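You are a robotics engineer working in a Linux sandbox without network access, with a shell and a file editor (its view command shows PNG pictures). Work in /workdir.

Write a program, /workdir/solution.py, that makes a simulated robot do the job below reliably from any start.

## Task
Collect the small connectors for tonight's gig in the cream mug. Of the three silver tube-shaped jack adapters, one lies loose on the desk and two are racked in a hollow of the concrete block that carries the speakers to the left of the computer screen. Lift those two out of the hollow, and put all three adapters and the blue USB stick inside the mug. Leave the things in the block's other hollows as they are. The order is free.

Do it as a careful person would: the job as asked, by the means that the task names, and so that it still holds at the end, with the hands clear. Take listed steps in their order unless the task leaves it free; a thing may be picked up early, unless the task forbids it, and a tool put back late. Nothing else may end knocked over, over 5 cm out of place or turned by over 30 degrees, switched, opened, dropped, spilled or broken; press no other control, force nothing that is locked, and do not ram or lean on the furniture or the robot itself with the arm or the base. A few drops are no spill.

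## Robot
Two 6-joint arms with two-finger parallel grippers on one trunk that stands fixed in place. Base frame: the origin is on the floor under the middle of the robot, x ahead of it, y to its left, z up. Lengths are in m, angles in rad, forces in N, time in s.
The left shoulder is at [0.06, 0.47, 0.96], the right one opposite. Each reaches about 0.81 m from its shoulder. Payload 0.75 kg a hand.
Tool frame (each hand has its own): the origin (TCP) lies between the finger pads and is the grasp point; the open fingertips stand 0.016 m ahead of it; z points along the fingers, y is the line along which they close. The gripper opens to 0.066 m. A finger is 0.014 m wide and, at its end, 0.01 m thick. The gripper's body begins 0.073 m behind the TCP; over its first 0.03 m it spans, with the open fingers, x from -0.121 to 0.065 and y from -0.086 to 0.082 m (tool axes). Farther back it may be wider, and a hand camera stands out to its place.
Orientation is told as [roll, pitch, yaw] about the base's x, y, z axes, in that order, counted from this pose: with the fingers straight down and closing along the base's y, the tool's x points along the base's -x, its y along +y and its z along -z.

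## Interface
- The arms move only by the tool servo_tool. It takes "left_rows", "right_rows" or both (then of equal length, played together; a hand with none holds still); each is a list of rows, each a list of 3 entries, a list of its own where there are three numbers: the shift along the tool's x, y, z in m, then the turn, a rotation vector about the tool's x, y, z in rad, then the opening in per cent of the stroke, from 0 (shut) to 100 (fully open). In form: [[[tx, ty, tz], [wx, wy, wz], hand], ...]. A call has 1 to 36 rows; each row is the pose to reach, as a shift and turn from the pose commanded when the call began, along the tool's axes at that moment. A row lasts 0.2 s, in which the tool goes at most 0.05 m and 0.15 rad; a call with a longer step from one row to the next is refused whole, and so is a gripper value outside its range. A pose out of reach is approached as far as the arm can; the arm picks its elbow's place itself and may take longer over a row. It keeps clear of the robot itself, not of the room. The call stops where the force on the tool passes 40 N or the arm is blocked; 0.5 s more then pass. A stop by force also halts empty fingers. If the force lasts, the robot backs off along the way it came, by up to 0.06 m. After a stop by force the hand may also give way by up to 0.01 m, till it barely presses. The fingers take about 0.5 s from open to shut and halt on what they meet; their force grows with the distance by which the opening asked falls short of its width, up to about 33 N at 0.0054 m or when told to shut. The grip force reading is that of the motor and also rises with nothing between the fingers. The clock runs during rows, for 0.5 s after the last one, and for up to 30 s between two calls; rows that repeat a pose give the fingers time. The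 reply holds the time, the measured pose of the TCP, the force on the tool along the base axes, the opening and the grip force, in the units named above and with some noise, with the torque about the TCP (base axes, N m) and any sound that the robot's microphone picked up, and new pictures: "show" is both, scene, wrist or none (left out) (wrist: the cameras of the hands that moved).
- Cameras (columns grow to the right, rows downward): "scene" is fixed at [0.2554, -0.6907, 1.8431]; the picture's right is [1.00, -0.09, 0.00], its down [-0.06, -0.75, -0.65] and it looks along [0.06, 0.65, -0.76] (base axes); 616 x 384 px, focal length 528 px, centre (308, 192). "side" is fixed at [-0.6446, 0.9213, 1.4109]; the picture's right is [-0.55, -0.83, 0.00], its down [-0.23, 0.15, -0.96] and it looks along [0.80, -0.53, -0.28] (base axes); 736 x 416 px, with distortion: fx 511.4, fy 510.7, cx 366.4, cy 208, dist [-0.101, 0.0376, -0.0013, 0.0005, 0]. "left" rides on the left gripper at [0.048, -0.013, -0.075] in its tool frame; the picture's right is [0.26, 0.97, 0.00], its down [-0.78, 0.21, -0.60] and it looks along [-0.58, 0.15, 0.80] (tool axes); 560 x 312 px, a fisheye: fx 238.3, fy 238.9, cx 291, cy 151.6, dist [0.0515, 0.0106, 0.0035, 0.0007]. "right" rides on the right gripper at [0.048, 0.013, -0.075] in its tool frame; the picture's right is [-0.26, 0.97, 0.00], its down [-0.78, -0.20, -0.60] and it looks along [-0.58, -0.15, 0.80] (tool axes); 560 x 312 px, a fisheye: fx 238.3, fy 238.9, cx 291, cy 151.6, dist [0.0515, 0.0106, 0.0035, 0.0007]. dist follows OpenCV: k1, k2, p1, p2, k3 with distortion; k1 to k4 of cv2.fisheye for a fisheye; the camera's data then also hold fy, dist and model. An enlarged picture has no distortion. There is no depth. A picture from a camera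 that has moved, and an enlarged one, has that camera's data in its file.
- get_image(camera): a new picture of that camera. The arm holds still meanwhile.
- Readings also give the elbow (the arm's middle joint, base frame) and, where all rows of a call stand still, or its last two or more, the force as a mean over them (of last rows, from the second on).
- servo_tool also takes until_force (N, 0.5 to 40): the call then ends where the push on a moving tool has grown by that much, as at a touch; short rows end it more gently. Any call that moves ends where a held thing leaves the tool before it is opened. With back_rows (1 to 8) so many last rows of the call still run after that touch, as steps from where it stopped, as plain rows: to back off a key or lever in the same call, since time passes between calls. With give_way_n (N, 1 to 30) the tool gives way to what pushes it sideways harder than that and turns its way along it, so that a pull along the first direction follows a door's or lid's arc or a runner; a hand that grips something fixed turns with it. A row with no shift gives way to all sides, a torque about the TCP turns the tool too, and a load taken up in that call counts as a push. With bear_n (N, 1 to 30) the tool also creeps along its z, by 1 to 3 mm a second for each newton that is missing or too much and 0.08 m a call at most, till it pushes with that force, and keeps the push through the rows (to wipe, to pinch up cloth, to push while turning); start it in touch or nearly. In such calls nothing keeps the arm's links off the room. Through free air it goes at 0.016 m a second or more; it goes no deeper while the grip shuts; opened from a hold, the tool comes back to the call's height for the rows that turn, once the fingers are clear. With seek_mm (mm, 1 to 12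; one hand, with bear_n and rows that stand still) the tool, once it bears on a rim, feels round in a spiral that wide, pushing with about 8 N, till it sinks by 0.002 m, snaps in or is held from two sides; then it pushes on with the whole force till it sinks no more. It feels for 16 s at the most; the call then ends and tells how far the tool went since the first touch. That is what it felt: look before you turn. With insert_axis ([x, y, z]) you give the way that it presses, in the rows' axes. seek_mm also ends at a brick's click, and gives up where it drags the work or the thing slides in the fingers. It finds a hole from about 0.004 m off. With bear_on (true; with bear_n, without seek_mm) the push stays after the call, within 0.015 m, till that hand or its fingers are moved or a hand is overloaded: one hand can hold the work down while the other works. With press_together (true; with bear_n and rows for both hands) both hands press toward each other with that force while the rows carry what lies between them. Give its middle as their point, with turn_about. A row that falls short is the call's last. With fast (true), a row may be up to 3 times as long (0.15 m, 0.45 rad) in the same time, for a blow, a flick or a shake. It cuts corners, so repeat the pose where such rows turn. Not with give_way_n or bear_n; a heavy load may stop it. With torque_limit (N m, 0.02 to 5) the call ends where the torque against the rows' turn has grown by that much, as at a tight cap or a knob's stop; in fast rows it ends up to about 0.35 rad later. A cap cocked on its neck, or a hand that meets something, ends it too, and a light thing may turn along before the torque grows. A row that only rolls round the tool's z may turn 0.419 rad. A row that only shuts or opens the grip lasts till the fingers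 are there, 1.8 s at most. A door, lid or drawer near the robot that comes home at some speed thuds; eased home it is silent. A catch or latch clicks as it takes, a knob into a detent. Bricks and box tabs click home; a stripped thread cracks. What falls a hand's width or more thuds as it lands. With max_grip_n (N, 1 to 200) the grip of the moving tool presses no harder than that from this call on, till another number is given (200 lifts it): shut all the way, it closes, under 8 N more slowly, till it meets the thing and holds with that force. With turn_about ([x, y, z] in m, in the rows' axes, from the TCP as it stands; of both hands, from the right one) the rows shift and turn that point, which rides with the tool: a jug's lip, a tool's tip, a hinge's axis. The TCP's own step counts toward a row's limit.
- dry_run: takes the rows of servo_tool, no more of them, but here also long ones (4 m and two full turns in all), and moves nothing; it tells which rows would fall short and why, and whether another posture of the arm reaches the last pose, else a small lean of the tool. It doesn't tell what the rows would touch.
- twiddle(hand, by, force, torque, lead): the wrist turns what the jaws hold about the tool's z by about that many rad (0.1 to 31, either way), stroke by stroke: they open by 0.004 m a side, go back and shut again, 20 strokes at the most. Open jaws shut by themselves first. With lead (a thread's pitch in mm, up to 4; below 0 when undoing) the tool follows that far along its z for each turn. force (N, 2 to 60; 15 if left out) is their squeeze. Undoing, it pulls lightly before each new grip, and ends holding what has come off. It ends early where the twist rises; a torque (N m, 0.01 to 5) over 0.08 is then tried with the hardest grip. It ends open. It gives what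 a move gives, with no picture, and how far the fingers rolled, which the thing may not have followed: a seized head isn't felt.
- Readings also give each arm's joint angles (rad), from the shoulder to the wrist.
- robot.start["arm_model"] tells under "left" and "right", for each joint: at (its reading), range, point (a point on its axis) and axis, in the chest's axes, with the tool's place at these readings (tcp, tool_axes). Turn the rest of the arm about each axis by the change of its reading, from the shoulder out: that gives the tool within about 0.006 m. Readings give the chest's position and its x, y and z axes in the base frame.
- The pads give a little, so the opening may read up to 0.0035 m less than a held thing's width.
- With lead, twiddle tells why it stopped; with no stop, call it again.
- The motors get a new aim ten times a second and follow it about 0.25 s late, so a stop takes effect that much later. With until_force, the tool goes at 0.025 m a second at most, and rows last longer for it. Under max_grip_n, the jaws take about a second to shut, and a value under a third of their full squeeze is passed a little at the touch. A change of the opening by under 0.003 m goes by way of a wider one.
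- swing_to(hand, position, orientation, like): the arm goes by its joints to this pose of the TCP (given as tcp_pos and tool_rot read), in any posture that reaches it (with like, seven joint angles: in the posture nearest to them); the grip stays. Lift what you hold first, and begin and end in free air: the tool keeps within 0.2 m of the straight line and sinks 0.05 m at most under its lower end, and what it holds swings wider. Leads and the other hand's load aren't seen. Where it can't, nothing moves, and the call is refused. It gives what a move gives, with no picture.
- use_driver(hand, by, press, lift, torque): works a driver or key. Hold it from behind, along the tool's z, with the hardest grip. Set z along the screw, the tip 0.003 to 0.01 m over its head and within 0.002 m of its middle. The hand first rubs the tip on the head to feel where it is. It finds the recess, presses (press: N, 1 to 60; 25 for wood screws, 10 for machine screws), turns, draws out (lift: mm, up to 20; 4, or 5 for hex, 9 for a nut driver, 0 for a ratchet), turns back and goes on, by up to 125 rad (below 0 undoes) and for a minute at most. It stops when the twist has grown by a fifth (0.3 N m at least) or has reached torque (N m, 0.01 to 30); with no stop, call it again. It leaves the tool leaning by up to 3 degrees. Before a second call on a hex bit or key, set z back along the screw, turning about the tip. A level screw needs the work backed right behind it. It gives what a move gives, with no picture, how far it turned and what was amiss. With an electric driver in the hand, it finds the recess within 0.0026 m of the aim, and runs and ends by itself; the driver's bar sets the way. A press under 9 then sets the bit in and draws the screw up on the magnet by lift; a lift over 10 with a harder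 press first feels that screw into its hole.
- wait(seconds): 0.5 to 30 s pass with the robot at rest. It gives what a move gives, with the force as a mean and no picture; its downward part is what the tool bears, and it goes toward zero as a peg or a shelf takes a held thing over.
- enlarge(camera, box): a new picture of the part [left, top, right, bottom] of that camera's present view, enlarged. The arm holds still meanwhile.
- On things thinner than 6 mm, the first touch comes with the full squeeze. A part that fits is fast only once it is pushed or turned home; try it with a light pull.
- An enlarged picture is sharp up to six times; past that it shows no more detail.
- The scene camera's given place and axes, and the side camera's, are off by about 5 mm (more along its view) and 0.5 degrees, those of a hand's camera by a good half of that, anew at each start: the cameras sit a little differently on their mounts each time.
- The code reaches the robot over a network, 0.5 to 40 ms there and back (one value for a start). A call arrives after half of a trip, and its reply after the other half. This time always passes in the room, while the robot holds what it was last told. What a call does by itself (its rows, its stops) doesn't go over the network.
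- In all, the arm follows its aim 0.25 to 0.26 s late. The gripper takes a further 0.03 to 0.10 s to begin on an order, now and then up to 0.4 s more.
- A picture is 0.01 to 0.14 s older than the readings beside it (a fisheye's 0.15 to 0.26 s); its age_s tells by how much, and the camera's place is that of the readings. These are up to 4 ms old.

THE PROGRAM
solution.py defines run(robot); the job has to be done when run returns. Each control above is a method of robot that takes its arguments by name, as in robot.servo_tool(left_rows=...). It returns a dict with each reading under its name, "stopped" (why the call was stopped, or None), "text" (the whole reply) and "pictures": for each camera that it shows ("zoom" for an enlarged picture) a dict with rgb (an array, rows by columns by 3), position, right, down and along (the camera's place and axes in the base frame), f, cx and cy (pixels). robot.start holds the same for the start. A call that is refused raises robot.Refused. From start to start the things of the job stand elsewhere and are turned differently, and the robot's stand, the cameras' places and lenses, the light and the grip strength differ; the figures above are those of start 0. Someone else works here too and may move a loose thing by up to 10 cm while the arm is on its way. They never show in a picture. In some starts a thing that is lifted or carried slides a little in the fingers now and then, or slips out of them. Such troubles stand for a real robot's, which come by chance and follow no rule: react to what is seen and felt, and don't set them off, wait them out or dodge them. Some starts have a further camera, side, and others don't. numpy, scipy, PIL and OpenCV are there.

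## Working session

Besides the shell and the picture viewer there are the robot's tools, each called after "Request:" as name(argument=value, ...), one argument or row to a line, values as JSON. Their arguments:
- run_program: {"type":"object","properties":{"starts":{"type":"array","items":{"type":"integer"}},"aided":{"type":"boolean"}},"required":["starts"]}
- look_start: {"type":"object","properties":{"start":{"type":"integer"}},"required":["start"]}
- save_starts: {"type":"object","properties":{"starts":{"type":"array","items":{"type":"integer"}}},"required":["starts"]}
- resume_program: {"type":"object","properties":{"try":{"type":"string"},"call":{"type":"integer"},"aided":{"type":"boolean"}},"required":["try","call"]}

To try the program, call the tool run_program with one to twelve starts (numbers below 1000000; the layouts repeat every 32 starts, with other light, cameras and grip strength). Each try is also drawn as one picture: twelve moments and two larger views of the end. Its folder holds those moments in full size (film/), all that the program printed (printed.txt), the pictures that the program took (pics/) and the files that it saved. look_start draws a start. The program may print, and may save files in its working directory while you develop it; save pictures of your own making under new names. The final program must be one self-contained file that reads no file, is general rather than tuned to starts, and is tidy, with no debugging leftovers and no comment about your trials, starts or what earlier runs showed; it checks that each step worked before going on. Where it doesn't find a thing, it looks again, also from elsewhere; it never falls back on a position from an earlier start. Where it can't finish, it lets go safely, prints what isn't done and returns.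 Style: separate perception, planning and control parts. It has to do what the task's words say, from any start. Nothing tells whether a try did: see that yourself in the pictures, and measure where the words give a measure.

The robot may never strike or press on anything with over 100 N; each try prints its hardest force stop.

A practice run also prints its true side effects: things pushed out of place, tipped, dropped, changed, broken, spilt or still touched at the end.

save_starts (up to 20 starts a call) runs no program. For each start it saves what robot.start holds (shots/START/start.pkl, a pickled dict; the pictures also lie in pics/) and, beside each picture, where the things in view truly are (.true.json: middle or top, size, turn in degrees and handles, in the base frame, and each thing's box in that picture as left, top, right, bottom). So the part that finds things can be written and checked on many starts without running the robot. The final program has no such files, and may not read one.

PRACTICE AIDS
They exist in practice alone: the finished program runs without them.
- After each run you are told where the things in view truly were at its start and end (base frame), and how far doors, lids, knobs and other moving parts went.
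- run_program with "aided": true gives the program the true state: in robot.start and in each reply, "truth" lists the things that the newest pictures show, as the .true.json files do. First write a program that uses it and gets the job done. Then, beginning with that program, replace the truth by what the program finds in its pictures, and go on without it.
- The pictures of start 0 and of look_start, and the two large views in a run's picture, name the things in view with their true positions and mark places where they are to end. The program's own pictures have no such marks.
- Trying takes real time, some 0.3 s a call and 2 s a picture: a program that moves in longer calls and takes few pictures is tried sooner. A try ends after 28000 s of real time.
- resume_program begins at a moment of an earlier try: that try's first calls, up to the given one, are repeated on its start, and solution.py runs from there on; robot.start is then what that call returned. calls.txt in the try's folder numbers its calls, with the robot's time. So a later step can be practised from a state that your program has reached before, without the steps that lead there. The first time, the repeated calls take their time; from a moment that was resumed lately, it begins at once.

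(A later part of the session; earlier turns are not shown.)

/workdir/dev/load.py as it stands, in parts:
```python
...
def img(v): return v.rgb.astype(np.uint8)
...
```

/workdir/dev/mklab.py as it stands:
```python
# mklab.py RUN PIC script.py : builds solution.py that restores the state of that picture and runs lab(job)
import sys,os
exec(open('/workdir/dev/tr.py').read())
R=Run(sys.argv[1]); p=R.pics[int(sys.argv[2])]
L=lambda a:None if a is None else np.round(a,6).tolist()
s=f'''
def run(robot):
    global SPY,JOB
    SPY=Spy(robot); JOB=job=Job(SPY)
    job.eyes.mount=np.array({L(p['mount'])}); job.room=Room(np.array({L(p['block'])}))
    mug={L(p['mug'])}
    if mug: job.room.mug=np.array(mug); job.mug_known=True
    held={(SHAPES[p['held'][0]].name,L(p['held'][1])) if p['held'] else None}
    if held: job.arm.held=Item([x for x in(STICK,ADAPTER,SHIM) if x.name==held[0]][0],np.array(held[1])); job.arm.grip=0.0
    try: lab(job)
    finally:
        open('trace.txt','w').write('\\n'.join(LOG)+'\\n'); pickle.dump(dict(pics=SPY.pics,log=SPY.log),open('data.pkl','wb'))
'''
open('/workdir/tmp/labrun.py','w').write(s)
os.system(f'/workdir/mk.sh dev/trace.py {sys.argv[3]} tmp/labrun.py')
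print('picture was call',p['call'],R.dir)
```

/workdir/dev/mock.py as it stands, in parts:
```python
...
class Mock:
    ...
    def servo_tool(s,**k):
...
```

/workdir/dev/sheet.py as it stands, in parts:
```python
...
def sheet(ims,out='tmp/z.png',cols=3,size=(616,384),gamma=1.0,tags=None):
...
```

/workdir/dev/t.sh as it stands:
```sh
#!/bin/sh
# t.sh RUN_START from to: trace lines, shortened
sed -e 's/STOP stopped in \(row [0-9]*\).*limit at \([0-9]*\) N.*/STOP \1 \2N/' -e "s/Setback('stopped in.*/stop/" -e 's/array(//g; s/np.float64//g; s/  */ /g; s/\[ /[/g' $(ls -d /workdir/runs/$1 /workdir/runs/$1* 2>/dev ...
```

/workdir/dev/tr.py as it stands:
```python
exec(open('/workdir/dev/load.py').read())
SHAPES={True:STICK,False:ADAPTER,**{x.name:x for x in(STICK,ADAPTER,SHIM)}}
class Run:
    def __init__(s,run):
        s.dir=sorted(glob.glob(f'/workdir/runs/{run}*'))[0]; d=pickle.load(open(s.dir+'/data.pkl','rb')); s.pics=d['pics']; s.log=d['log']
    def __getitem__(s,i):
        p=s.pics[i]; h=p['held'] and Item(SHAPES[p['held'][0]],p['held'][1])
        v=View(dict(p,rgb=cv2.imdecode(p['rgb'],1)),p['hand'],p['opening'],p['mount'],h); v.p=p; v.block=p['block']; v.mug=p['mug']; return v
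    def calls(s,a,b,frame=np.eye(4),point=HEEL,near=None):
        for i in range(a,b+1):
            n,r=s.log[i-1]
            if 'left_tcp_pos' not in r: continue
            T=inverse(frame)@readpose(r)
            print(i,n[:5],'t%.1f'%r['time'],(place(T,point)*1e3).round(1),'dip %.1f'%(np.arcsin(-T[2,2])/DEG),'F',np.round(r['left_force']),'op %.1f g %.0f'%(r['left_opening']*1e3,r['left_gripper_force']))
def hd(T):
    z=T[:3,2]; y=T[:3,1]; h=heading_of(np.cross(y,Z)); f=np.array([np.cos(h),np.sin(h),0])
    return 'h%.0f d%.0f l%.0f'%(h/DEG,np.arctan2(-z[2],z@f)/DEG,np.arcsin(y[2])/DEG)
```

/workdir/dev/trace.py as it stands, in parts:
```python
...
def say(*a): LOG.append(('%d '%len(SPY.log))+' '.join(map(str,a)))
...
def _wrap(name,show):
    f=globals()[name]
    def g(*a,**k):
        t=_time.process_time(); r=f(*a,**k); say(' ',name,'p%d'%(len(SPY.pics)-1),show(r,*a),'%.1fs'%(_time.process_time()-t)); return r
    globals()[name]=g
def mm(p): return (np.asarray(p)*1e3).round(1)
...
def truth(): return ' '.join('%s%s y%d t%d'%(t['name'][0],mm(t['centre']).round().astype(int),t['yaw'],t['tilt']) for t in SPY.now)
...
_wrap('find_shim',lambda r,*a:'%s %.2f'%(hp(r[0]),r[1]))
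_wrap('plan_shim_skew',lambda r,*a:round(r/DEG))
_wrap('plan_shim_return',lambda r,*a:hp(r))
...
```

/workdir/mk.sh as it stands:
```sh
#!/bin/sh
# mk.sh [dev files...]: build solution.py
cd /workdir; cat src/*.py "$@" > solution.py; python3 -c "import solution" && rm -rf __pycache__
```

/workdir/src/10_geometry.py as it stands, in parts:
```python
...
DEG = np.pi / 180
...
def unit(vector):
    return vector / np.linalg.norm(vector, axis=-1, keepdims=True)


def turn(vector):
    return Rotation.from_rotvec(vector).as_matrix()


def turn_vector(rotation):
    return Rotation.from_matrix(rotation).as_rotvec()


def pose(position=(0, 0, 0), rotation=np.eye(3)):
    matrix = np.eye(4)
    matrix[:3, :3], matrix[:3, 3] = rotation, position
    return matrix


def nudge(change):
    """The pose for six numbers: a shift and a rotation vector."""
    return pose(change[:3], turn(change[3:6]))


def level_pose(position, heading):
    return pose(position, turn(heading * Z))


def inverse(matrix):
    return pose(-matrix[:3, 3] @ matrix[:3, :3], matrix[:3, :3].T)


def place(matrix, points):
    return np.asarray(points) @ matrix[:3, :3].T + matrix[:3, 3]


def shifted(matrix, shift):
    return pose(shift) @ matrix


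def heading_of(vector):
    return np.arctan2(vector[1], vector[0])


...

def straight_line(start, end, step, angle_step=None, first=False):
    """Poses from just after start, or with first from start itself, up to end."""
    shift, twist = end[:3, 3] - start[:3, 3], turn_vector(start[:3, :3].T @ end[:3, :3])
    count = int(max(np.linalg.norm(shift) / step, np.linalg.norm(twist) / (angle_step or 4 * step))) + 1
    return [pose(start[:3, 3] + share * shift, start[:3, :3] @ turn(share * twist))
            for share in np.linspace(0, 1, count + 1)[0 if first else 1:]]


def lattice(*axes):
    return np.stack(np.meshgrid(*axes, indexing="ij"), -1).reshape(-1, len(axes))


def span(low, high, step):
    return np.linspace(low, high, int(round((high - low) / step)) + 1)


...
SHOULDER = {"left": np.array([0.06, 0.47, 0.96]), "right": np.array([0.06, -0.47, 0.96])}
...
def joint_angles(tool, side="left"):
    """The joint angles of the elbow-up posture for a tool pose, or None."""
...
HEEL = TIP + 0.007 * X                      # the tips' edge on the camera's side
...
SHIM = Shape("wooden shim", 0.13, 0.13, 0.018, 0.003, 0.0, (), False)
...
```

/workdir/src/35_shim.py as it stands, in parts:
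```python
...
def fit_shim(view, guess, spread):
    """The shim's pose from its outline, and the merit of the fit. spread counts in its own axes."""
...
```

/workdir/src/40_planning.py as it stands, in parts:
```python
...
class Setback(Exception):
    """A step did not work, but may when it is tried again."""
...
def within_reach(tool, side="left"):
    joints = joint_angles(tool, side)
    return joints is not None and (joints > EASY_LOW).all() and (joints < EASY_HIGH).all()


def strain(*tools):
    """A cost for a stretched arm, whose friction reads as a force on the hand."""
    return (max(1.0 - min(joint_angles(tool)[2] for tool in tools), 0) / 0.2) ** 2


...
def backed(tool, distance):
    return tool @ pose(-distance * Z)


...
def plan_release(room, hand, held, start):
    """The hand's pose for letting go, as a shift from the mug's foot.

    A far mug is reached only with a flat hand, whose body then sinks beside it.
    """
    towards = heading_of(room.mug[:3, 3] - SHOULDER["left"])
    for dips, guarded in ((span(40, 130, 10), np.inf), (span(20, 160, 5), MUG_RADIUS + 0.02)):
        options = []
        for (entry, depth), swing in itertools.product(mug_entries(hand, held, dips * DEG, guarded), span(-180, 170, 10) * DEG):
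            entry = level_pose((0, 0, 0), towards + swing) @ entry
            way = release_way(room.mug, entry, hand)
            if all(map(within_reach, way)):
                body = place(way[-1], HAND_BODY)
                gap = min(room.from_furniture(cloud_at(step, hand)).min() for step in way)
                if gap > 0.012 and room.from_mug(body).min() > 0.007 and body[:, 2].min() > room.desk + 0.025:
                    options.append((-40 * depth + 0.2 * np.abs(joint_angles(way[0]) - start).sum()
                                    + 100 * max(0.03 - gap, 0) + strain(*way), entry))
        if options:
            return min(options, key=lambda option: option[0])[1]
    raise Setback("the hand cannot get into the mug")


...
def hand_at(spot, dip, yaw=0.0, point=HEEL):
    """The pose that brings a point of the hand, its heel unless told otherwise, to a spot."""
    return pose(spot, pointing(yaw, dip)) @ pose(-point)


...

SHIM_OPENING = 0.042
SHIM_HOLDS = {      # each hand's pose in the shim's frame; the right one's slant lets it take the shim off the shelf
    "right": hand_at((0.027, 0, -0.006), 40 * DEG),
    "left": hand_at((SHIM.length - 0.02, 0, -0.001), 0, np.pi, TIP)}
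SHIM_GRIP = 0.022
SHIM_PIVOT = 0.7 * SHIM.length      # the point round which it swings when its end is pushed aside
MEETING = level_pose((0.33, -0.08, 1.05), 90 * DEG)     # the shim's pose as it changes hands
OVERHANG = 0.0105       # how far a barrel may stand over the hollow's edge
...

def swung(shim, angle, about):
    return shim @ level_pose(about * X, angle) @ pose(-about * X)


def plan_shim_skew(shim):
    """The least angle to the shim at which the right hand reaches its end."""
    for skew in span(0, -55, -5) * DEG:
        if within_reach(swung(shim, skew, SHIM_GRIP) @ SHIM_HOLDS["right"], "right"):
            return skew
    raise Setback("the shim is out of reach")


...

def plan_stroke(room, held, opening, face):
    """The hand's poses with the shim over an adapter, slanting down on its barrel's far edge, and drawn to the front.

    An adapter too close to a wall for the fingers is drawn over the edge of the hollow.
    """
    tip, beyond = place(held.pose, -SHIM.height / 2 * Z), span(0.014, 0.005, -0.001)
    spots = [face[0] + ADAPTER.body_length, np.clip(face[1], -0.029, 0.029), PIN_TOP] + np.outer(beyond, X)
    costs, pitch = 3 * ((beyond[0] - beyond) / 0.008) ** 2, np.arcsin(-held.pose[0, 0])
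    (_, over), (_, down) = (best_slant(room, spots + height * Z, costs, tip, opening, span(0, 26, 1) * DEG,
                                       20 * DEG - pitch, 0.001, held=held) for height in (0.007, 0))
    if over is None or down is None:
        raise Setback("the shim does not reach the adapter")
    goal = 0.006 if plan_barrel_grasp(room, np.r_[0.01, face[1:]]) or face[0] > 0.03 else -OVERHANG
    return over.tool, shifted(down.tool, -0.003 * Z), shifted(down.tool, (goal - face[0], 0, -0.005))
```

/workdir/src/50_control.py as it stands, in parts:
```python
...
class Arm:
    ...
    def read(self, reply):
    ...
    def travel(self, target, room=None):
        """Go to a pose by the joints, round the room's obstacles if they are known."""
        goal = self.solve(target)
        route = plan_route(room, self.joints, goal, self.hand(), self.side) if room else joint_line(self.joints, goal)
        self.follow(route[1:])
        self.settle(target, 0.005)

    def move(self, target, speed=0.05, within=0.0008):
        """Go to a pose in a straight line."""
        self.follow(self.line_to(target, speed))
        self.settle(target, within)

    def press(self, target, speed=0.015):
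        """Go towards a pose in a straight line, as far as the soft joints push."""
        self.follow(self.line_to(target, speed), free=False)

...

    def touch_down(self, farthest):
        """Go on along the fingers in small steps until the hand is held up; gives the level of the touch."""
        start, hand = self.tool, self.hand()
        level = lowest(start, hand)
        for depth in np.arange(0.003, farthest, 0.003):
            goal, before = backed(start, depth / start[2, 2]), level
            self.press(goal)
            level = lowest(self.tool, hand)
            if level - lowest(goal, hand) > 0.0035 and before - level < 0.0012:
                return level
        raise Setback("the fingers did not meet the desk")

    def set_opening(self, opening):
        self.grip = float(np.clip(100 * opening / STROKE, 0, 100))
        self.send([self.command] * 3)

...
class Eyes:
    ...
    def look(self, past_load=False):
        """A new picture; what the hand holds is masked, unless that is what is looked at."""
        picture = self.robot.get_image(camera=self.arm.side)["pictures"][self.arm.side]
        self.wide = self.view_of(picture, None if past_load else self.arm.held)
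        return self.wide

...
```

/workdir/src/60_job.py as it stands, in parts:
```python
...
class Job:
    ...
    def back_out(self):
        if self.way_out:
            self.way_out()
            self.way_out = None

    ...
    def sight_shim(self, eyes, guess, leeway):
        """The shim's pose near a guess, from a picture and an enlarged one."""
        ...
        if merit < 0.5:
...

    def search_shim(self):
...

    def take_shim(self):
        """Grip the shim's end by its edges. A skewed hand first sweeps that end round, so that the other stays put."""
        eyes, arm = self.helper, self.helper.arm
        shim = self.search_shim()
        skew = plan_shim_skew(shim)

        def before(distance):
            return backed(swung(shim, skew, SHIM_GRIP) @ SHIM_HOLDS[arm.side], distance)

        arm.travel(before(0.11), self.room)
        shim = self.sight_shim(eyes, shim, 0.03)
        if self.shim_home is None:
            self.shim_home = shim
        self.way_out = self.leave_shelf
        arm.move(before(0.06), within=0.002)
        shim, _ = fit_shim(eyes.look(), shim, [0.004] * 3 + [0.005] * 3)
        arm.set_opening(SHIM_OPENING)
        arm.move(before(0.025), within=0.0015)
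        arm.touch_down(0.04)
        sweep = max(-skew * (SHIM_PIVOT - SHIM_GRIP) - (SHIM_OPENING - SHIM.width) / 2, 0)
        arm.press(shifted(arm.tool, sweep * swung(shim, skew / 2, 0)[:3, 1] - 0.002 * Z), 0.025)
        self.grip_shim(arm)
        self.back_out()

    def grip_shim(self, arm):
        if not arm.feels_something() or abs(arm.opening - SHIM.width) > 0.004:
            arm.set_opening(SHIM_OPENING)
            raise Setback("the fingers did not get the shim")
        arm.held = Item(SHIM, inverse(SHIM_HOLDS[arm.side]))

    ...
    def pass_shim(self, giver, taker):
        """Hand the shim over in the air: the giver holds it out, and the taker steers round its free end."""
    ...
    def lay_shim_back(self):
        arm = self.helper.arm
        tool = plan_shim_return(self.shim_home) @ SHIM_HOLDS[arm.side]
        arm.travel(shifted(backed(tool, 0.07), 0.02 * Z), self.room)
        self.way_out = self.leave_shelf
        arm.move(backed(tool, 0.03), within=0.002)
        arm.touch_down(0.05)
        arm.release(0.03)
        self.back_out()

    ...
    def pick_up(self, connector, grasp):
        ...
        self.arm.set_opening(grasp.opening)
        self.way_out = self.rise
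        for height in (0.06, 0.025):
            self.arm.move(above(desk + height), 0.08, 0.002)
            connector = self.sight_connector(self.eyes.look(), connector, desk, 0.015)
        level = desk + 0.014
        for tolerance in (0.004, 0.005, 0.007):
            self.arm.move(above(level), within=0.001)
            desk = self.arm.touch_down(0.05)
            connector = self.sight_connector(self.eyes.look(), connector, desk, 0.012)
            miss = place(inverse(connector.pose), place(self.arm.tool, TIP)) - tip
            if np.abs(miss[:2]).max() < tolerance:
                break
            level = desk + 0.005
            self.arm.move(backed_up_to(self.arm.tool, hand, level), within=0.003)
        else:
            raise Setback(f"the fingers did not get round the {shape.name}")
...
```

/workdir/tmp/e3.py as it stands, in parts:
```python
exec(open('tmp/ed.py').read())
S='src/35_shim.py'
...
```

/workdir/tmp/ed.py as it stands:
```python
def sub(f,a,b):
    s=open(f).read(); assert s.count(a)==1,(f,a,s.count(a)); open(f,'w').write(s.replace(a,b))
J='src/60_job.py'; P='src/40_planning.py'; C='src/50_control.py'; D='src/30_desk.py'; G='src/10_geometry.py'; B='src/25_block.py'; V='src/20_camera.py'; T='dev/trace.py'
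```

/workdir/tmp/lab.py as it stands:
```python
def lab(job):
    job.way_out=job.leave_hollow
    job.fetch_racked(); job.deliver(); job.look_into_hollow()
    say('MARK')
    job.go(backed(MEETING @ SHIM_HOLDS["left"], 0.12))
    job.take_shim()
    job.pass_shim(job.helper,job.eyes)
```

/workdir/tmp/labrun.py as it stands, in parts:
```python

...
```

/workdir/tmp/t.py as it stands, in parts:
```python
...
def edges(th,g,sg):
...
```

Request:
resume_program(
  try="045_start226",
  call=60,
  aided=true,
)

```text
start 226: the program crashed; ended at 242 s after 76 calls; force stops 0; side effects: none; picture: runs/049_start226/film.png
truly, at the start (base frame, m): jack adapter middle [0.642, 0.333, 1.0], turned -58.0 degrees; mug middle [0.426, 0.073, 0.847], turned 24.0 degrees; jack adapter middle [0.664, 0.3, 1.0], turned -60.0 degrees; jack adapter middle [0.474, 0.18, 0.806], turned -90.0 degrees; usb stick middle [0.546, 0.12, 0.804], turned -90.0 degrees; piano e 2 key middle [0.392, -0.047, 0.73], turned to -0.0 degrees (shut 0.0, open 3.0); piano d 2 key middle [0.393, -0.022, 0.731], turned to -0.0 degrees (shut 0.0, open 3.0); piano f 2 key middle [0.391, -0.069, 0.73], turned to -0.0 degrees (shut 0.0, open 3.0); piano c 2 key middle [0.392, 0.002, 0.73], turned to -0.0 degrees (shut 0.0, open 3.0); piano g 2 key middle [0.392, -0.093, 0.73], turned to -0.0 degrees (shut 0.0, open 3.0); piano a 2 key middle [0.392, -0.117, 0.73], turned to -0.0 degrees (shut 0.0, open 3.0); piano b 2 key middle [0.391, -0.141, 0.73], turned to -0.0 degrees (shut 0.0, open 3.0); floor lamp switch middle [0.585, 0.98, 0.991], turned to 24.0 degrees (shut 0.0, open 24.0); interface link button middle [0.575, -0.079, 0.836], slid to -0.0 (shut 0.0, open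 0.002); piano c 3 key middle [0.392, -0.163, 0.73], turned to -0.0 degrees (shut 0.0, open 3.0); interface mute button middle [0.575, -0.115, 0.836], slid to -0.0 (shut 0.0, open 0.002)
truly, at the end (base frame, m): mug middle [0.426, 0.073, 0.847], turned 24.0 degrees; jack adapter middle [0.722, 0.352, 1.0], turned -56.0 degrees; jack adapter middle [0.474, 0.18, 0.806], turned -90.0 degrees; usb stick middle [0.546, 0.12, 0.804], turned -90.0 degrees; wooden shim middle [0.694, -0.163, 0.973], turned -125.0 degrees; leather pick pouch middle [0.755, -0.152, 0.982], turned -172.0 degrees; interface output button middle [0.641, -0.195, 0.85], slid to -0.0 (shut 0.0, open 0.002); grey backup drive middle [0.775, -0.295, 0.986], turned -100.0 degrees; interface input button middle [0.641, -0.169, 0.85], slid to -0.0 (shut 0.0, open 0.002); interface level dial middle [0.588, -0.181, 0.846], turned to 130.0 degrees (shut 0.0, open 270.0); interface pad button middle [0.635, -0.116, 0.848], slid to -0.0 (shut 0.0, open 0.002); audio interface middle [0.631, -0.138, 0.83], turned -91.0 degrees; interface phase button middle [0.605, -0.115, 0.842], slid to -0.0 (shut 0.0, open 0.002); interface 48v button middle [0.636, -0.08, 0.848], slid to -0.0 (shut 0.0, open 0.002); interface mute button middle [0.575, -0.115, 0.836], slid to -0.0 (shut 0.0, open 0.002); interface cut button middle [0.606, -0.079, 0.842], slid to -0.0 (shut 0.0, open 0.002)
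truly, parts that move: piano e 2 key turns from 0 (shut) to 3 (open) degrees: -0 at the start, -0 to -0 on the way, -0 at the end; piano d 2 key turns from 0 (shut) to 3 (open) degrees: -0 at the start, -0 to -0 on the way, -0 at the end; piano f 2 key turns from 0 (shut) to 3 (open) degrees: -0 at the start, -0 to -0 on the way, -0 at the end; piano c 2 key turns from 0 (shut) to 3 (open) degrees: -0 at the start, -0 to -0 on the way, -0 at the end; piano g 2 key turns from 0 (shut) to 3 (open) degrees: -0 at the start, -0 to -0 on the way, -0 at the end; piano a 2 key turns from 0 (shut) to 3 (open) degrees: -0 at the start, -0 to -0 on the way, -0 at the end; piano b 2 key turns from 0 (shut) to 3 (open) degrees: -0 at the start, -0 to -0 on the way, -0 at the end; floor lamp switch turns from 0 (shut) to 24 (open) degrees: 24 at the start, 24 to 24 on the way, 24 at the end
A jack adapter is in the mug.
Traceback (most recent call last):
  File "solution.py", line 2066, in run
    try: lab(job)
         ~~~^^^^^
  File "solution.py", line 2055, in lab
    job.take_shim()
    ~~~~~~~~~~~~~^^
  File "solution.py", line 2027, in g
    try: r=f(self,*a,**k)
           ~^^^^^^^^^^^^^
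  File "solution.py", line 1748, in take_shim
    self.grip_shim(arm)
    ~~~~~~~~~~~~~~^^^^^
  File "solution.py", line 2027, in g
    try: r=f(self,*a,**k)
           ~^^^^^^^^^^^^^
  File "solution.py", line 1754, in grip_shim
    raise Setback("the fingers did not get the shim")
<run_path>.Setback: the fingers did not get the shim
```

```bash
cd /workdir; dev/t.sh 049 48 999 200; sed -i "s/def calls(s,a,b,frame=np.eye(4),point=HEEL,near=None):/def calls(s,a,b,frame=np.eye(4),point=HEEL,side='left'):/; s/T=inverse(frame)@readpose(r)/T=inverse(frame)@readpose(r,side)/; s/np.round(r\['left_force'\]),'op %.1f g %.0f'%(r\['left_opening'\]\*1e3,r\['left_gripper_force'\]))/hd(T),np.round(r[side+'_force']),'op %.1f g %.0f'%(r[side+'_opening']*1e3,r[side+'_gripper_force']))/; s/'dip %.1f'%(np.arcsin(-T\[2,2\])\/DEG),'F',//" dev/tr.py; python3 - <<'E'
exec(open('/workdir/dev/tr.py').read())
R=Run('049'); R.calls(60,76,side='right')
E
python3 - <<'E'
import cv2,glob
f=sorted(glob.glob('/workdir/runs/049*/film/*')); print(f)
E
```

```text
53 find_barrel_faces p16 0.66[79.7 -2. 6.1] 0.29[79. -8.7 7. ] 0.28[82.8 5.4 6.6] j[414 76 813] y72 t90 m[426 73 847] y24 t0 j[722 352 1000] y-56 t90 j[474 180 806] y-90 t90 u[546 120 804] y-90 t90 2.
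53 MARK
56 take_shim
59 find_shim p17 [694.7 -229.6 962.5] h81.2 p-1.1 r1.6 0.96 1.4s
59 plan_shim_skew p17 -30 0.0s
62 sight_shim p19 [681.4 -218.4 961.9] h79.3 p-2.2 r-0.4 | in hand [-82.5 31.4 68.7 2.2 -0.5 -28.4]
73 touch_down p20 965.3 F [-26. -10. 2.]
76 EXC in grip_shim Setback('the fingers did not get the shim')
60 servo t218.2 [ 652.2 -270.  1026.7] h51 d42 l1 [-0. -1. -1.] op 66.0 g 0
63 servo t221.8 [ 658.2 -228.6  996.4] h49 d42 l-2 [ 3.  1. -2.] op 66.0 g 0
64 servo t223.3 [ 659.1 -226.9  994.4] h49 d42 l-1 [-0. -1. -2.] op 66.0 g 0
66 servo t224.8 [ 659.3 -226.8  994.8] h49 d42 l-1 [-2. -1. -3.] op 42.1 g 0
67 servo t227.2 [ 678.9 -205.4  978.3] h49 d42 l-2 [-8. -3. -2.] op 42.1 g 0
68 servo t228.7 [ 679.3 -206.2  975.5] h49 d41 l-2 [9. 2. 0.] op 42.1 g 0
69 servo t230.3 [ 679.9 -203.9  970.7] h49 d42 l-2 [-18.  -6.  -0.] op 42.1 g 0
70 servo t231.8 [ 683.5 -202.1  966.9] h49 d41 l-2 [-26.  -8.  -3.] op 42.1 g 0
71 servo t233.4 [ 687.  -200.7  966.9] h49 d41 l-2 [-28.  -9.  -2.] op 42.1 g 0
72 servo t234.9 [ 689.4 -199.5  966.6] h49 d41 l-2 [-27.  -9.   0.] op 42.1 g 0
73 servo t236.7 [ 692.4 -197.1  966.5] h49 d41 l-2 [-26. -10.   2.] op 42.1 g 0
74 servo t238.8 [ 671.8 -186.7  966.6] h49 d41 l-3 [29.  9.  1.] op 42.1 g 0
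75 servo t240.2 [ 671.  -185.3  972.1] h49 d40 l-2 [24.  8.  0.] op 0.1 g 26
76 servo t241.5 [ 670.6 -186.   971.5] h49 d40 l-3 [25.  8.  2.] op 42.1 g 0
['/workdir/runs/049_start226/film/00_112s.png', '/workdir/runs/049_start226/film/01_119s.png', '/workdir/runs/049_start226/film/02_125s.png', '/workdir/runs/049_start226/film/03_142s.png', '/workdir/runs/049_start226/film/04_156s.png', '/workdir/runs/049_start226/film/05_165s.png', '/workdir/runs/049_start226/film/06_174s.png', '/workdir/runs/049_start226/film/07_184s.png', '/workdir/runs/049_start226/film/08_201s.png', '/workdir/runs/049_start226/film/09_225s.png', '/workdir/runs/049_start226/film/10_237s.png', '/workdir/runs/049_start226/film/11_242s.png']
```

```bash
cd /workdir; cat > tmp/e4.py <<'E'
exec(open('tmp/ed.py').read())
sub(C,'''    def touch_down(self, farthest):
        """Go on along the fingers in small steps until the hand is held up; gives the level of the touch."""
''','''    def touch_down(self, farthest, way=-Z):
        """Go down some way in small steps until the hand is held up; gives the level of the touch."""
''')
sub(C,"goal, before = backed(start, depth / start[2, 2]), level","goal, before = shifted(start, -depth * way / way[2]), level")
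sub(C,'"the fingers did not meet the desk"','"the fingers met nothing"')
sub(J,"desk = self.arm.touch_down(0.05)","desk = self.arm.touch_down(0.05, axes[:, 2])")
sub(J,'''        arm.move(before(0.025), within=0.0015)
        arm.touch_down(0.04)
''','''        arm.move(shifted(before(0.007), 0.012 * Z), within=0.0015)
        arm.touch_down(0.04)
''')
sub(J,'''[:3, 1] - 0.002 * Z), 0.025)
''','''[:3, 1] - 0.004 * Z), 0.025)
        arm.touch_down(0.02)
''')
sub(J,'''        arm.move(backed(tool, 0.03), within=0.002)
        arm.touch_down(0.05)
''','''        arm.move(shifted(tool, 0.02 * Z), within=0.002)
        arm.touch_down(0.04)
''')
sub(P,'''    for skew in span(0, -55, -5) * DEG:
        if within_reach(swung(shim, skew, SHIM_GRIP) @ SHIM_HOLDS["right"], "right"):
            return skew
    raise Setback("the shim is out of reach")
''','''    options = []
    for skew in span(0, -55, -5) * DEG:
        joints = joint_angles(swung(shim, skew, SHIM_GRIP) @ SHIM_HOLDS["right"], "right")
        if joints is not None and joints[2] > 0.6:
            options.append((3 * max(1 - joints[2], 0) - skew, skew))
    if not options:
        raise Setback("the shim is out of reach")
    return min(options)[1]
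''')
sub(P,'"""The least angle to the shim at which the right hand reaches its end."""','"""The angle to the shim at which the right hand reaches its end without much strain."""')
E
python3 tmp/e4.py
cat > dev/peek.py <<'E'
def peek(job,eyes=None):
    eyes=eyes or job.helper; s=eyes.arm.side
    r=job.robot.servo_tool(**{s+'_rows':[[[0,0,0],[0,0,0],eyes.arm.grip]]},show="wrist"); eyes.arm.read(r)
    say('truth p%d'%(len(SPY.pics)-1),truth(),'op %.1f'%(eyes.arm.opening*1e3),mm(place(eyes.arm.tool,HEEL)),r[s+'_force'])
def peeking(job,arm,*names):
    for n in names:
        def g(*a,f=getattr(arm,n),**k):
            r=f(*a,**k); peek(job,job.helper if arm.side=='right' else job.eyes); return r
        setattr(arm,n,g)
E
cat dev/peek.py - > tmp/lab.py <<'E'
def lab(job):
    peeking(job,job.helper.arm,'touch_down','feels_something')
    try:
        job.take_shim(); peek(job)
        job.pass_shim(job.helper,job.eyes)
    except Setback as s: print(s)
E
python3 dev/mklab.py 049 16 tmp/lab.py; grep -n "" runs/049*/calls.txt | sed -n 114,118p | cut -c1-100
```

```text
picture was call 53 /workdir/runs/049_start226
114:114 193.3 s servo_tool
115:115 201.4 s servo_tool
116:116 204.3 s servo_tool
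117:117 211.8 s servo_tool
118:118 212.9 s servo_tool
```

Request:
resume_program(
  try="049_start226",
  call=116,
  aided=true,
)

```text
start 226: the program ran to its end; ended at 248 s after 27 calls; force stops 0; side effects: none; picture: runs/050_start226/film.png
truly, at the start (base frame, m): jack adapter middle [0.642, 0.333, 1.0], turned -58.0 degrees; mug middle [0.426, 0.073, 0.847], turned 24.0 degrees; jack adapter middle [0.664, 0.3, 1.0], turned -60.0 degrees; jack adapter middle [0.474, 0.18, 0.806], turned -90.0 degrees; usb stick middle [0.546, 0.12, 0.804], turned -90.0 degrees; piano e 2 key middle [0.392, -0.047, 0.73], turned to -0.0 degrees (shut 0.0, open 3.0); piano d 2 key middle [0.393, -0.022, 0.731], turned to -0.0 degrees (shut 0.0, open 3.0); piano f 2 key middle [0.391, -0.069, 0.73], turned to -0.0 degrees (shut 0.0, open 3.0); piano c 2 key middle [0.392, 0.002, 0.73], turned to -0.0 degrees (shut 0.0, open 3.0); piano g 2 key middle [0.392, -0.093, 0.73], turned to -0.0 degrees (shut 0.0, open 3.0); piano a 2 key middle [0.392, -0.117, 0.73], turned to -0.0 degrees (shut 0.0, open 3.0); piano b 2 key middle [0.391, -0.141, 0.73], turned to -0.0 degrees (shut 0.0, open 3.0); floor lamp switch middle [0.585, 0.98, 0.991], turned to 24.0 degrees (shut 0.0, open 24.0); interface link button middle [0.575, -0.079, 0.836], slid to -0.0 (shut 0.0, open 0.002); piano c 3 key middle [0.392, -0.163, 0.73], turned to -0.0 degrees (shut 0.0, open 3.0); interface mute button middle [0.575, -0.115, 0.836], slid to -0.0 (shut 0.0, open 0.002)
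truly, at the end (base frame, m): jack adapter middle [0.417, 0.074, 0.813], turned -86.0 degrees; mug middle [0.426, 0.073, 0.847], turned 24.0 degrees; jack adapter middle [0.722, 0.352, 1.0], turned -56.0 degrees; jack adapter middle [0.474, 0.18, 0.806], turned -90.0 degrees; usb stick middle [0.546, 0.12, 0.804], turned -90.0 degrees; wooden shim middle [0.684, -0.158, 0.973], turned -122.0 degrees; leather pick pouch middle [0.755, -0.152, 0.982], turned -172.0 degrees; controller daw button middle [0.631, -0.277, 0.893], slid to -0.0 (shut 0.0, open 0.002); interface output button middle [0.641, -0.195, 0.85], slid to -0.0 (shut 0.0, open 0.002); interface input button middle [0.641, -0.169, 0.85], slid to -0.0 (shut 0.0, open 0.002); interface level dial middle [0.588, -0.181, 0.846], turned to 130.0 degrees (shut 0.0, open 270.0); interface pad button middle [0.635, -0.116, 0.848], slid to -0.0 (shut 0.0, open 0.002); grey backup drive middle [0.775, -0.295, 0.986], turned -100.0 degrees; interface phase button middle [0.605, -0.115, 0.842], slid to -0.0 (shut 0.0, open 0.002); audio interface middle [0.631, -0.138, 0.83], turned -91.0 degrees; interface 48v button middle [0.636, -0.08, 0.848], slid to -0.0 (shut 0.0, open 0.002)
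truly, parts that move: piano e 2 key turns from 0 (shut) to 3 (open) degrees: -0 at the start, -0 to -0 on the way, -0 at the end; piano d 2 key turns from 0 (shut) to 3 (open) degrees: -0 at the start, -0 to -0 on the way, -0 at the end; piano f 2 key turns from 0 (shut) to 3 (open) degrees: -0 at the start, -0 to -0 on the way, -0 at the end; piano c 2 key turns from 0 (shut) to 3 (open) degrees: -0 at the start, -0 to -0 on the way, -0 at the end; piano g 2 key turns from 0 (shut) to 3 (open) degrees: -0 at the start, -0 to -0 on the way, -0 at the end; piano a 2 key turns from 0 (shut) to 3 (open) degrees: -0 at the start, -0 to -0 on the way, -0 at the end; piano b 2 key turns from 0 (shut) to 3 (open) degrees: -0 at the start, -0 to -0 on the way, -0 at the end; floor lamp switch turns from 0 (shut) to 24 (open) degrees: 24 at the start, 24 to 24 on the way, 24 at the end
the fingers did not get the shim
```

```bash
cd /workdir; dev/t.sh 050 0 999 300 | sed 's/j\[[^]]*\] y[-0-9]* t[0-9]* //g; s/[mul]\[[^]]*\] y[-0-9]* t[0-9]* //g'; python3 - <<'E'
exec(open('/workdir/dev/tr.py').read())
R=Run('050'); R.calls(12,27,side='right')
sheet([img(R[i])[::-1,::-1][60:300,130:430].copy() for i in (4,5,6)],size=(600,480))
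E
```

```text
2 take_shim
5 find_shim p0 [683.2 -229.9 972.6] h77.1 p-4.4 r2.7 0.95 1.6s
5 plan_shim_skew p0 -45 0.0s
8 sight_shim p2 [684.5 -225. 964.6] h79.2 p-2.7 r0.8 | in hand [-55. 72.1 83.7 0.8 1.9 -47.2]
19 touch_down p3 966.4 F [0. -1. 9.]
20 truth p4 w[695 -165 973] y-104 t0 op 41.6 [690.1 -199.3 967.5] [-0.1, -1.2, 8.6]
23 touch_down p4 965.9 F [-0. 1. 9.]
24 truth p5 w[680 -157 973] y-117 t0 op 42.0 [659.3 -177. 967.6] [-0.3, 0.9, 8.2]
26 truth p6 w[684 -158 973] y-122 t0 op 0.1 [660.2 -178. 970. ] [-3.4, -1.9, 7.0]
27 EXC in grip_shim Setback('the fingers did not get the shim')
12 servo t225.0 [ 656.3 -224.4  998.1] h34 d42 l-1 [11.  4.  2.] op 41.8 g 0
13 servo t227.3 [ 686.5 -200.4  974.9] h34 d43 l-1 [-15.  -7.  -7.] op 41.8 g 0
14 servo t228.9 [ 687.5 -200.   976.5] h34 d42 l-1 [ 2.  1. -0.] op 41.8 g 0
15 servo t230.5 [ 687.7 -199.9  974.7] h34 d42 l-1 [16.  5.  3.] op 41.8 g 0
16 servo t232.0 [ 688.3 -201.3  968.6] h34 d42 l-2 [-0. -1.  4.] op 41.8 g 0
17 servo t233.4 [ 688.1 -200.2  967.6] h34 d42 l-2 [-8. -3.  6.] op 41.8 g 1
18 servo t234.9 [ 689.1 -199.6  967.8] h34 d42 l-2 [ 8.  2. 10.] op 41.6 g 0
19 servo t236.7 [ 690.1 -199.3  967.5] h34 d42 l-2 [ 0. -1.  9.] op 41.6 g 0
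20 servo t237.4 [ 690.1 -199.3  967.5] h34 d42 l-2 [-0. -1.  9.] op 41.6 g 0
21 servo t240.4 [ 657.5 -178.4  967.4] h34 d41 l-3 [25.  9.  2.] op 42.3 g 0
22 servo t242.0 [ 658.4 -177.6  967.4] h34 d40 l-3 [4. 0. 9.] op 42.0 g 0
23 servo t243.5 [ 659.3 -177.   967.6] h34 d40 l-3 [-0.  1.  9.] op 42.0 g 0
24 servo t244.3 [ 659.3 -177.   967.6] h34 d40 l-3 [-0.  1.  8.] op 42.0 g 0
25 servo t245.7 [ 660.2 -178.   970. ] h34 d40 l-3 [-4. -2.  7.] op 0.1 g 26
26 servo t246.4 [ 660.2 -178.   970. ] h34 d40 l-3 [-3. -2.  7.] op 0.1 g 26
27 servo t247.8 [ 660.  -178.1  967.4] h34 d40 l-3 [-2. -0.  6.] op 41.7 g 0
```

View /workdir/tmp/z.png

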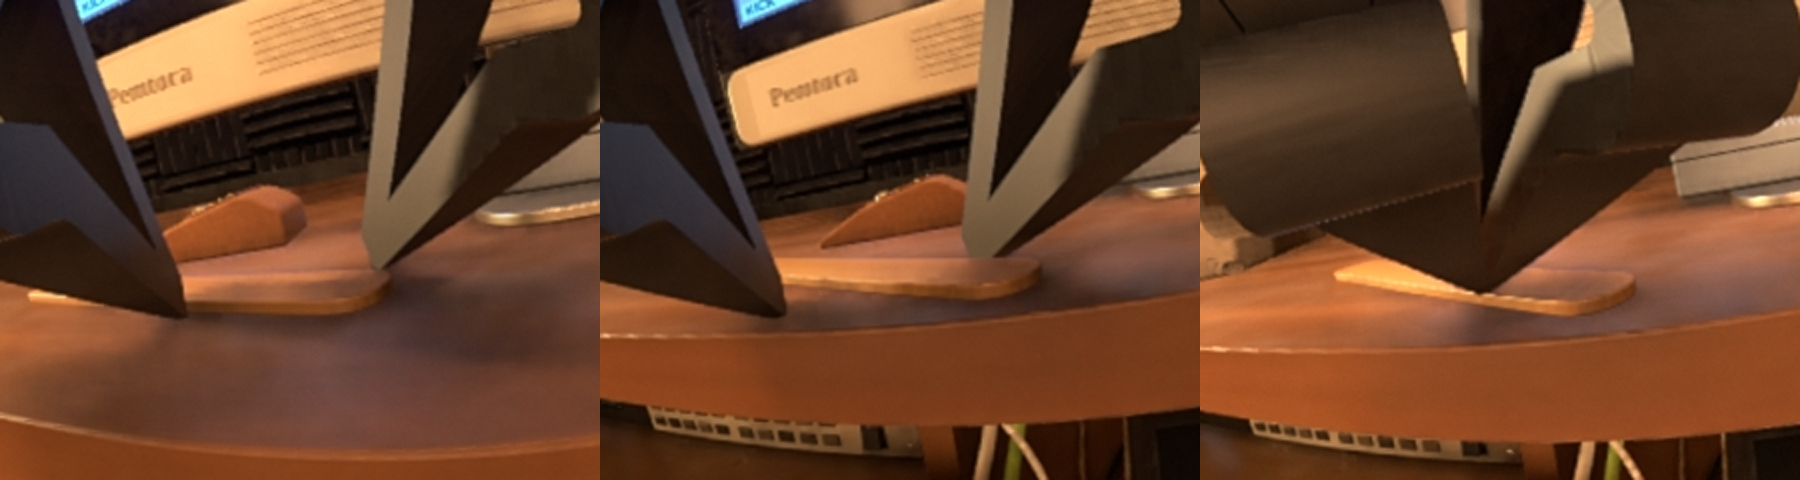

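```bash
cd /workdir; cat > tmp/e5.py <<'E'
exec(open('tmp/ed.py').read())
s=open(P).read()
a=s.index('def swung('); b=s.index('def plan_stroke(')
s=s[:a]+'''def stretch(tool):
    """How far the right arm's elbow is straighter than is good at a pose."""
    joints = joint_angles(tool, "right")
    return np.inf if joints is None else max(1 - joints[2], 0)


def swung(shim, angle):
    """The shim's pose after its round end has been pushed aside: it swings about its other end."""
    return shim @ level_pose(SHIM.length * X, angle) @ pose(-SHIM.length * X)


def plan_shim_grasp(shim):
    """Two poses of the right hand in the shim's frame: astride its end, and square to it after a sweep to the front."""
    angles = span(0, -56, -2) * DEG
    starts = [hand_at((SHIM_GRIP - 0.02 * skew, 0, -SHIM.height / 2), SHIM_SLANT, skew) for skew in angles]
    ends = [swung(np.eye(4), angle) @ starts[0] for angle in angles]
    start, end = (options[np.argmin([weight * stretch(shim @ tool) for tool in options] - angles)]
                  for options, weight in ((starts, 1), (ends, 2)))
    if stretch(shim @ start) > 0.45:
        raise Setback("the shim is out of reach")
    return start, end


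def plan_shim_return(home):
    """The pose for laying the shim back: as near to the one it had as the right hand reaches with ease."""
    nearer = unit((SHOULDER["right"] - home[:3, 3]) * [1, 1, 0])
    options = [(np.hypot(angle, 14 * shift), shifted(swung(home, angle), shift * nearer))
               for angle, shift in lattice(span(0, -22, -2) * DEG, span(0, 0.021, 0.003))]
    return min(options, key=lambda option: option[0] + stretch(option[1] @ SHIM_HOLDS["right"]))[1]


'''+s[b:]
open(P,'w').write(s)
sub(P,'''SHIM_OPENING = 0.042
''','''SHIM_OPENING = 0.05
SHIM_GRIP, SHIM_SLANT = 0.022, 40 * DEG     # where and how steeply the right hand takes it off the shelf
''')
sub(P,'''SHIM_HOLDS = {      # each hand's pose in the shim's frame; the right one's slant lets it take the shim off the shelf
    "right": hand_at((0.027, 0, -0.006), 40 * DEG),''','''SHIM_HOLDS = {      # each hand's pose in the shim's frame
    "right": hand_at((SHIM_GRIP, 0, -0.006), SHIM_SLANT),''')
sub(P,'''SHIM_GRIP = 0.022
SHIM_PIVOT = 0.7 * SHIM.length      # the point round which it swings when its end is pushed aside
''','')
s=open(J).read()
a=s.index('    def take_shim(self):'); b=s.index('    def grip_shim(')
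s=s[:a]+'''    def take_shim(self):
        """Grip the shim's end by its edges. A hand that cannot get square to it first sweeps that end round."""
        eyes, arm = self.helper, self.helper.arm
        shim = self.search_shim()
        start, end = plan_shim_grasp(shim)
        arm.travel(backed(shim @ start, 0.11), self.room)
        shim = self.sight_shim(eyes, shim, 0.03)
        if self.shim_home is None:
            self.shim_home = shim
        self.way_out = self.leave_shelf
        arm.move(backed(shim @ start, 0.06), within=0.002)
        shim, _ = fit_shim(eyes.look(), shim, [0.004] * 3 + [0.005] * 3)
        arm.set_opening(SHIM_OPENING)
        arm.move(shifted(shim @ start, 0.015 * Z), within=0.0015)
        arm.touch_down(0.04)
        for share, opening in ((0.6, 0.032), (1, 0.026)):
            goal = between(shim @ start, shim @ end, share)
            arm.press(shifted(goal, (arm.tool[2, 3] - goal[2, 3] - 0.004) * Z), 0.025)
            arm.set_opening(opening)
        arm.touch_down(0.02)
        self.grip_shim(arm)
        self.back_out()

'''+s[b:]
open(J,'w').write(s)
sub(G,'''def straight_line(start, end, step, angle_step=None, first=False):
    """Poses from just after start, or with first from start itself, up to end."""
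    shift, twist = end[:3, 3] - start[:3, 3], turn_vector(start[:3, :3].T @ end[:3, :3])
    count = int(max(np.linalg.norm(shift) / step, np.linalg.norm(twist) / (angle_step or 4 * step))) + 1
    return [pose(start[:3, 3] + share * shift, start[:3, :3] @ turn(share * twist))
            for share in np.linspace(0, 1, count + 1)[0 if first else 1:]]
''','''def straight_line(start, end, step, angle_step=None, first=False):
    """Poses from just after start, or with first from start itself, up to end."""
    shift, twist = end[:3, 3] - start[:3, 3], turn_vector(start[:3, :3].T @ end[:3, :3])
    count = int(max(np.linalg.norm(shift) / step, np.linalg.norm(twist) / (angle_step or 4 * step))) + 1
    return [pose(start[:3, 3] + share * shift, start[:3, :3] @ turn(share * twist))
            for share in np.linspace(0, 1, count + 1)[0 if first else 1:]]


def between(start, end, share):
    return start @ nudge(share * np.r_[(inverse(start) @ end)[:3, 3], turn_vector(start[:3, :3].T @ end[:3, :3])])
''')
sub(T,"_wrap('plan_shim_skew',lambda r,*a:round(r/DEG))","_wrap('plan_shim_grasp',lambda r,S:[(hd(T),mm(place(T,HEEL)),round(stretch(S@T),2)) for T in r])")
E
python3 tmp/e5.py; python3 - <<'E'
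exec(open('/workdir/dev/tr.py').read())
for dx,dy in ((0,0),(0,.05),(.05,0),(.05,.05),(.05,.1),(.1,0),(.1,.05)):
    S=level_pose((.645+dx,-.215+dy,.973),77*DEG)@pose(-.065*X)
    a,b=plan_shim_grasp(S); H=plan_shim_return(S)
    print(dx,dy,hd(a),'%.2f'%stretch(S@a),'>',hd(b),'%.2f'%stretch(S@b),'x to edge %.0f'%((place(S@b,HEEL)[0]-.578-dx)*1e3),'| back',round(heading_of(H[:3,0])/DEG-77),(np.linalg.norm(place(H,.065*X)-place(S,.065*X))*1e3).round(),'%.2f'%stretch(H@SHIM_HOLDS['right']))
E
python3 dev/mklab.py 049 16 tmp/lab.py
```

```text
0 0 h-2 d40 l0 0.01 > h-2 d40 l0 0.00 x to edge 54 | back -2 2.0 0.00
0 0.05 h-6 d40 l0 0.00 > h-4 d40 l0 0.00 x to edge 50 | back -2 5.0 0.01
0.05 0 h-20 d40 l0 0.09 > h-14 d40 l0 0.00 x to edge 33 | back -12 19.0 0.00
0.05 0.05 h-20 d40 l0 0.19 > h-16 d40 l0 0.01 x to edge 29 | back -14 21.0 0.00
0.05 0.1 h-24 d40 l0 0.28 > h-22 d40 l0 0.00 x to edge 20 | back -18 27.0 0.00
0.1 0 h-36 d40 l0 0.35 > h-28 d40 l0 0.00 x to edge 11 | back -22 38.0 0.02
picture was call 53 /workdir/runs/049_start226Traceback (most recent call last):
  File "<stdin>", line 4, in <module>
  File "/workdir/src/40_planning.py", line 394, in plan_shim_grasp
    raise Setback("the shim is out of reach")
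Setback: the shim is out of reach
```

Request:
resume_program(
  try="049_start226",
  call=116,
  aided=true,
)

```text
start 226: the program ran to its end; ended at 292 s after 56 calls; force stops 0; side effects: wooden shim was pushed out of place; wooden shim is still touched; picture: runs/051_start226/film.png
truly, at the start (base frame, m): jack adapter middle [0.642, 0.333, 1.0], turned -58.0 degrees; mug middle [0.426, 0.073, 0.847], turned 24.0 degrees; jack adapter middle [0.664, 0.3, 1.0], turned -60.0 degrees; jack adapter middle [0.474, 0.18, 0.806], turned -90.0 degrees; usb stick middle [0.546, 0.12, 0.804], turned -90.0 degrees; piano e 2 key middle [0.392, -0.047, 0.73], turned to -0.0 degrees (shut 0.0, open 3.0); piano d 2 key middle [0.393, -0.022, 0.731], turned to -0.0 degrees (shut 0.0, open 3.0); piano f 2 key middle [0.391, -0.069, 0.73], turned to -0.0 degrees (shut 0.0, open 3.0); piano c 2 key middle [0.392, 0.002, 0.73], turned to -0.0 degrees (shut 0.0, open 3.0); piano g 2 key middle [0.392, -0.093, 0.73], turned to -0.0 degrees (shut 0.0, open 3.0); piano a 2 key middle [0.392, -0.117, 0.73], turned to -0.0 degrees (shut 0.0, open 3.0); piano b 2 key middle [0.391, -0.141, 0.73], turned to -0.0 degrees (shut 0.0, open 3.0); floor lamp switch middle [0.585, 0.98, 0.991], turned to 24.0 degrees (shut 0.0, open 24.0); interface link button middle [0.575, -0.079, 0.836], slid to -0.0 (shut 0.0, open 0.002); piano c 3 key middle [0.392, -0.163, 0.73], turned to -0.0 degrees (shut 0.0, open 3.0); interface mute button middle [0.575, -0.115, 0.836], slid to -0.0 (shut 0.0, open 0.002)
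truly, at the end (base frame, m): mug middle [0.426, 0.073, 0.847], turned 24.0 degrees; jack adapter middle [0.474, 0.18, 0.806], turned -90.0 degrees; usb stick middle [0.546, 0.12, 0.804], turned -90.0 degrees; wooden shim middle [0.335, -0.016, 1.051], turned -91.0 degrees; piano c 2 key middle [0.392, 0.002, 0.73], turned to -0.0 degrees (shut 0.0, open 3.0); piano d 2 key middle [0.393, -0.022, 0.731], turned to -0.0 degrees (shut 0.0, open 3.0); piano e 2 key middle [0.392, -0.047, 0.73], turned to -0.0 degrees (shut 0.0, open 3.0); piano f 2 key middle [0.391, -0.069, 0.73], turned to -0.0 degrees (shut 0.0, open 3.0); interface link button middle [0.575, -0.079, 0.836], slid to -0.0 (shut 0.0, open 0.002); ctrl key middle [0.44, -0.239, 0.807], slid to -0.0 (shut 0.0, open 0.002); interface mute button middle [0.575, -0.115, 0.836], slid to -0.0 (shut 0.0, open 0.002); fn key middle [0.439, -0.263, 0.807], slid to -0.0 (shut 0.0, open 0.002); shift key middle [0.458, -0.249, 0.809], slid to -0.0 (shut 0.0, open 0.002); interface cut button middle [0.606, -0.079, 0.842], slid to -0.0 (shut 0.0, open 0.002); caps key middle [0.476, -0.245, 0.81], slid to -0.0 (shut 0.0, open 0.002); alt key middle [0.439, -0.286, 0.807], slid to -0.0 (shut 0.0, open 0.002)
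truly, parts that move: piano e 2 key turns from 0 (shut) to 3 (open) degrees: -0 at the start, -0 to -0 on the way, -0 at the end; piano d 2 key turns from 0 (shut) to 3 (open) degrees: -0 at the start, -0 to -0 on the way, -0 at the end; piano f 2 key turns from 0 (shut) to 3 (open) degrees: -0 at the start, -0 to -0 on the way, -0 at the end; piano c 2 key turns from 0 (shut) to 3 (open) degrees: -0 at the start, -0 to -0 on the way, -0 at the end; piano g 2 key turns from 0 (shut) to 3 (open) degrees: -0 at the start, -0 to -0 on the way, -0 at the end; piano a 2 key turns from 0 (shut) to 3 (open) degrees: -0 at the start, -0 to -0 on the way, -0 at the end; piano b 2 key turns from 0 (shut) to 3 (open) degrees: -0 at the start, -0 to -0 on the way, -0 at the end; floor lamp switch turns from 0 (shut) to 24 (open) degrees: 24 at the start, 24 to 24 on the way, 24 at the end
```

```bash
cd /workdir; cat > dev/w.sh <<'E'
#!/bin/sh
# trace with the shim's truth only
dev/t.sh $1 ${2:-0} ${3:-9999} 400 | sed 's/j\[[^]]* 8[0-9][0-9]\] y[-0-9]* t[0-9]* *//g; s/[mul]\[[^]]*\] y[-0-9]* t[0-9]* *//g' | cut -c1-${4:-200}
E
chmod +x dev/w.sh; dev/w.sh 051; python3 - <<'E'
exec(open('/workdir/dev/tr.py').read())
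R=Run('051'); print([(i,p['call'],p['side']) for i,p in enumerate(R.pics)])
n=len(R.pics); sheet([img(R[i])[::-1,::-1].copy() for i in [6]+list(range(n-7,n))],cols=4,size=(450,300),tags=[6]+list(range(n-7,n)))
E
```

```text
2 take_shim
5 find_shim p0 [685.7 -230.2 970.4] h77.9 p-3.6 r2.6 0.95 1.5s
5 plan_shim_grasp p0 [('h-26 d40 l0', [31.1, 0. , -1.5]), (0.28)), ('h-22 d40 l0', [29.9, 40.5, -1.5]), (0.0))] 0.0s
9 sight_shim p2 [678.9 -224.6 965.3] h78.7 p-2.9 r2.1 | in hand [-67.5 39. 81.5 0.5 0.7 -26.9]
20 touch_down p3 967.2 F [-4. -3. 6.]
21 truth p4 w[695 -165 973] y-104 t0 op 49.9 [687.9 -191.4 967.2] [-3.9, -1.6, 5.7]
27 touch_down p4 967.0 F [-2. -2. 8.]
28 truth p5 w[675 -155 973] y-122 t0 op 26.0 [648.3 -183.6 967.1] [-2.3, -1.5, 7.3]
30 truth p6 w[675 -154 973] y-124 t0 op 16.9 [649.5 -183.6 966.9] [1.9, 0.4, 8.0]
30 grip_shim p6 op 16.9 w[675 -154 973] y-124 t0 
33 truth p7 w[658 -176 1037] y-123 t1 op 16.9 [633.4 -206.8 1030. ] [19.8, 5.9, 4.1]
33 pass_shim
40 sight_shim p9 [326. -80.7 1051.4] h90.1 p-3.8 r0.1 | in hand [70.3 -5.3 4.3 -0.3 -3.8 0.1]
44 sight_shim p11 [324.7 -85.9 1048.7] h87.1 p2.0 r-0.4 | in hand [40.1 1.2 -1.3 1. 6. 2.9]
48 sight_shim p13 [325.3 -88.2 1047.5] h87.2 p1.8 r-0.4 | in hand [1.9 -0.4 0.8 0.2 -0.3 -0. ]
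54 grip_shim p13 op 16.8 w[335 -16 1051] y-91 t2
[(0, 5, 'right'), (1, 8, 'right'), (2, 9, 'right'), (3, 12, 'right'), (4, 21, 'right'), (5, 28, 'right'), (6, 30, 'right'), (7, 33, 'right'), (8, 39, 'left'), (9, 40, 'left'), (10, 43, 'left'), (11, 44, 'left'), (12, 47, 'left'), (13, 48, 'left')]
```

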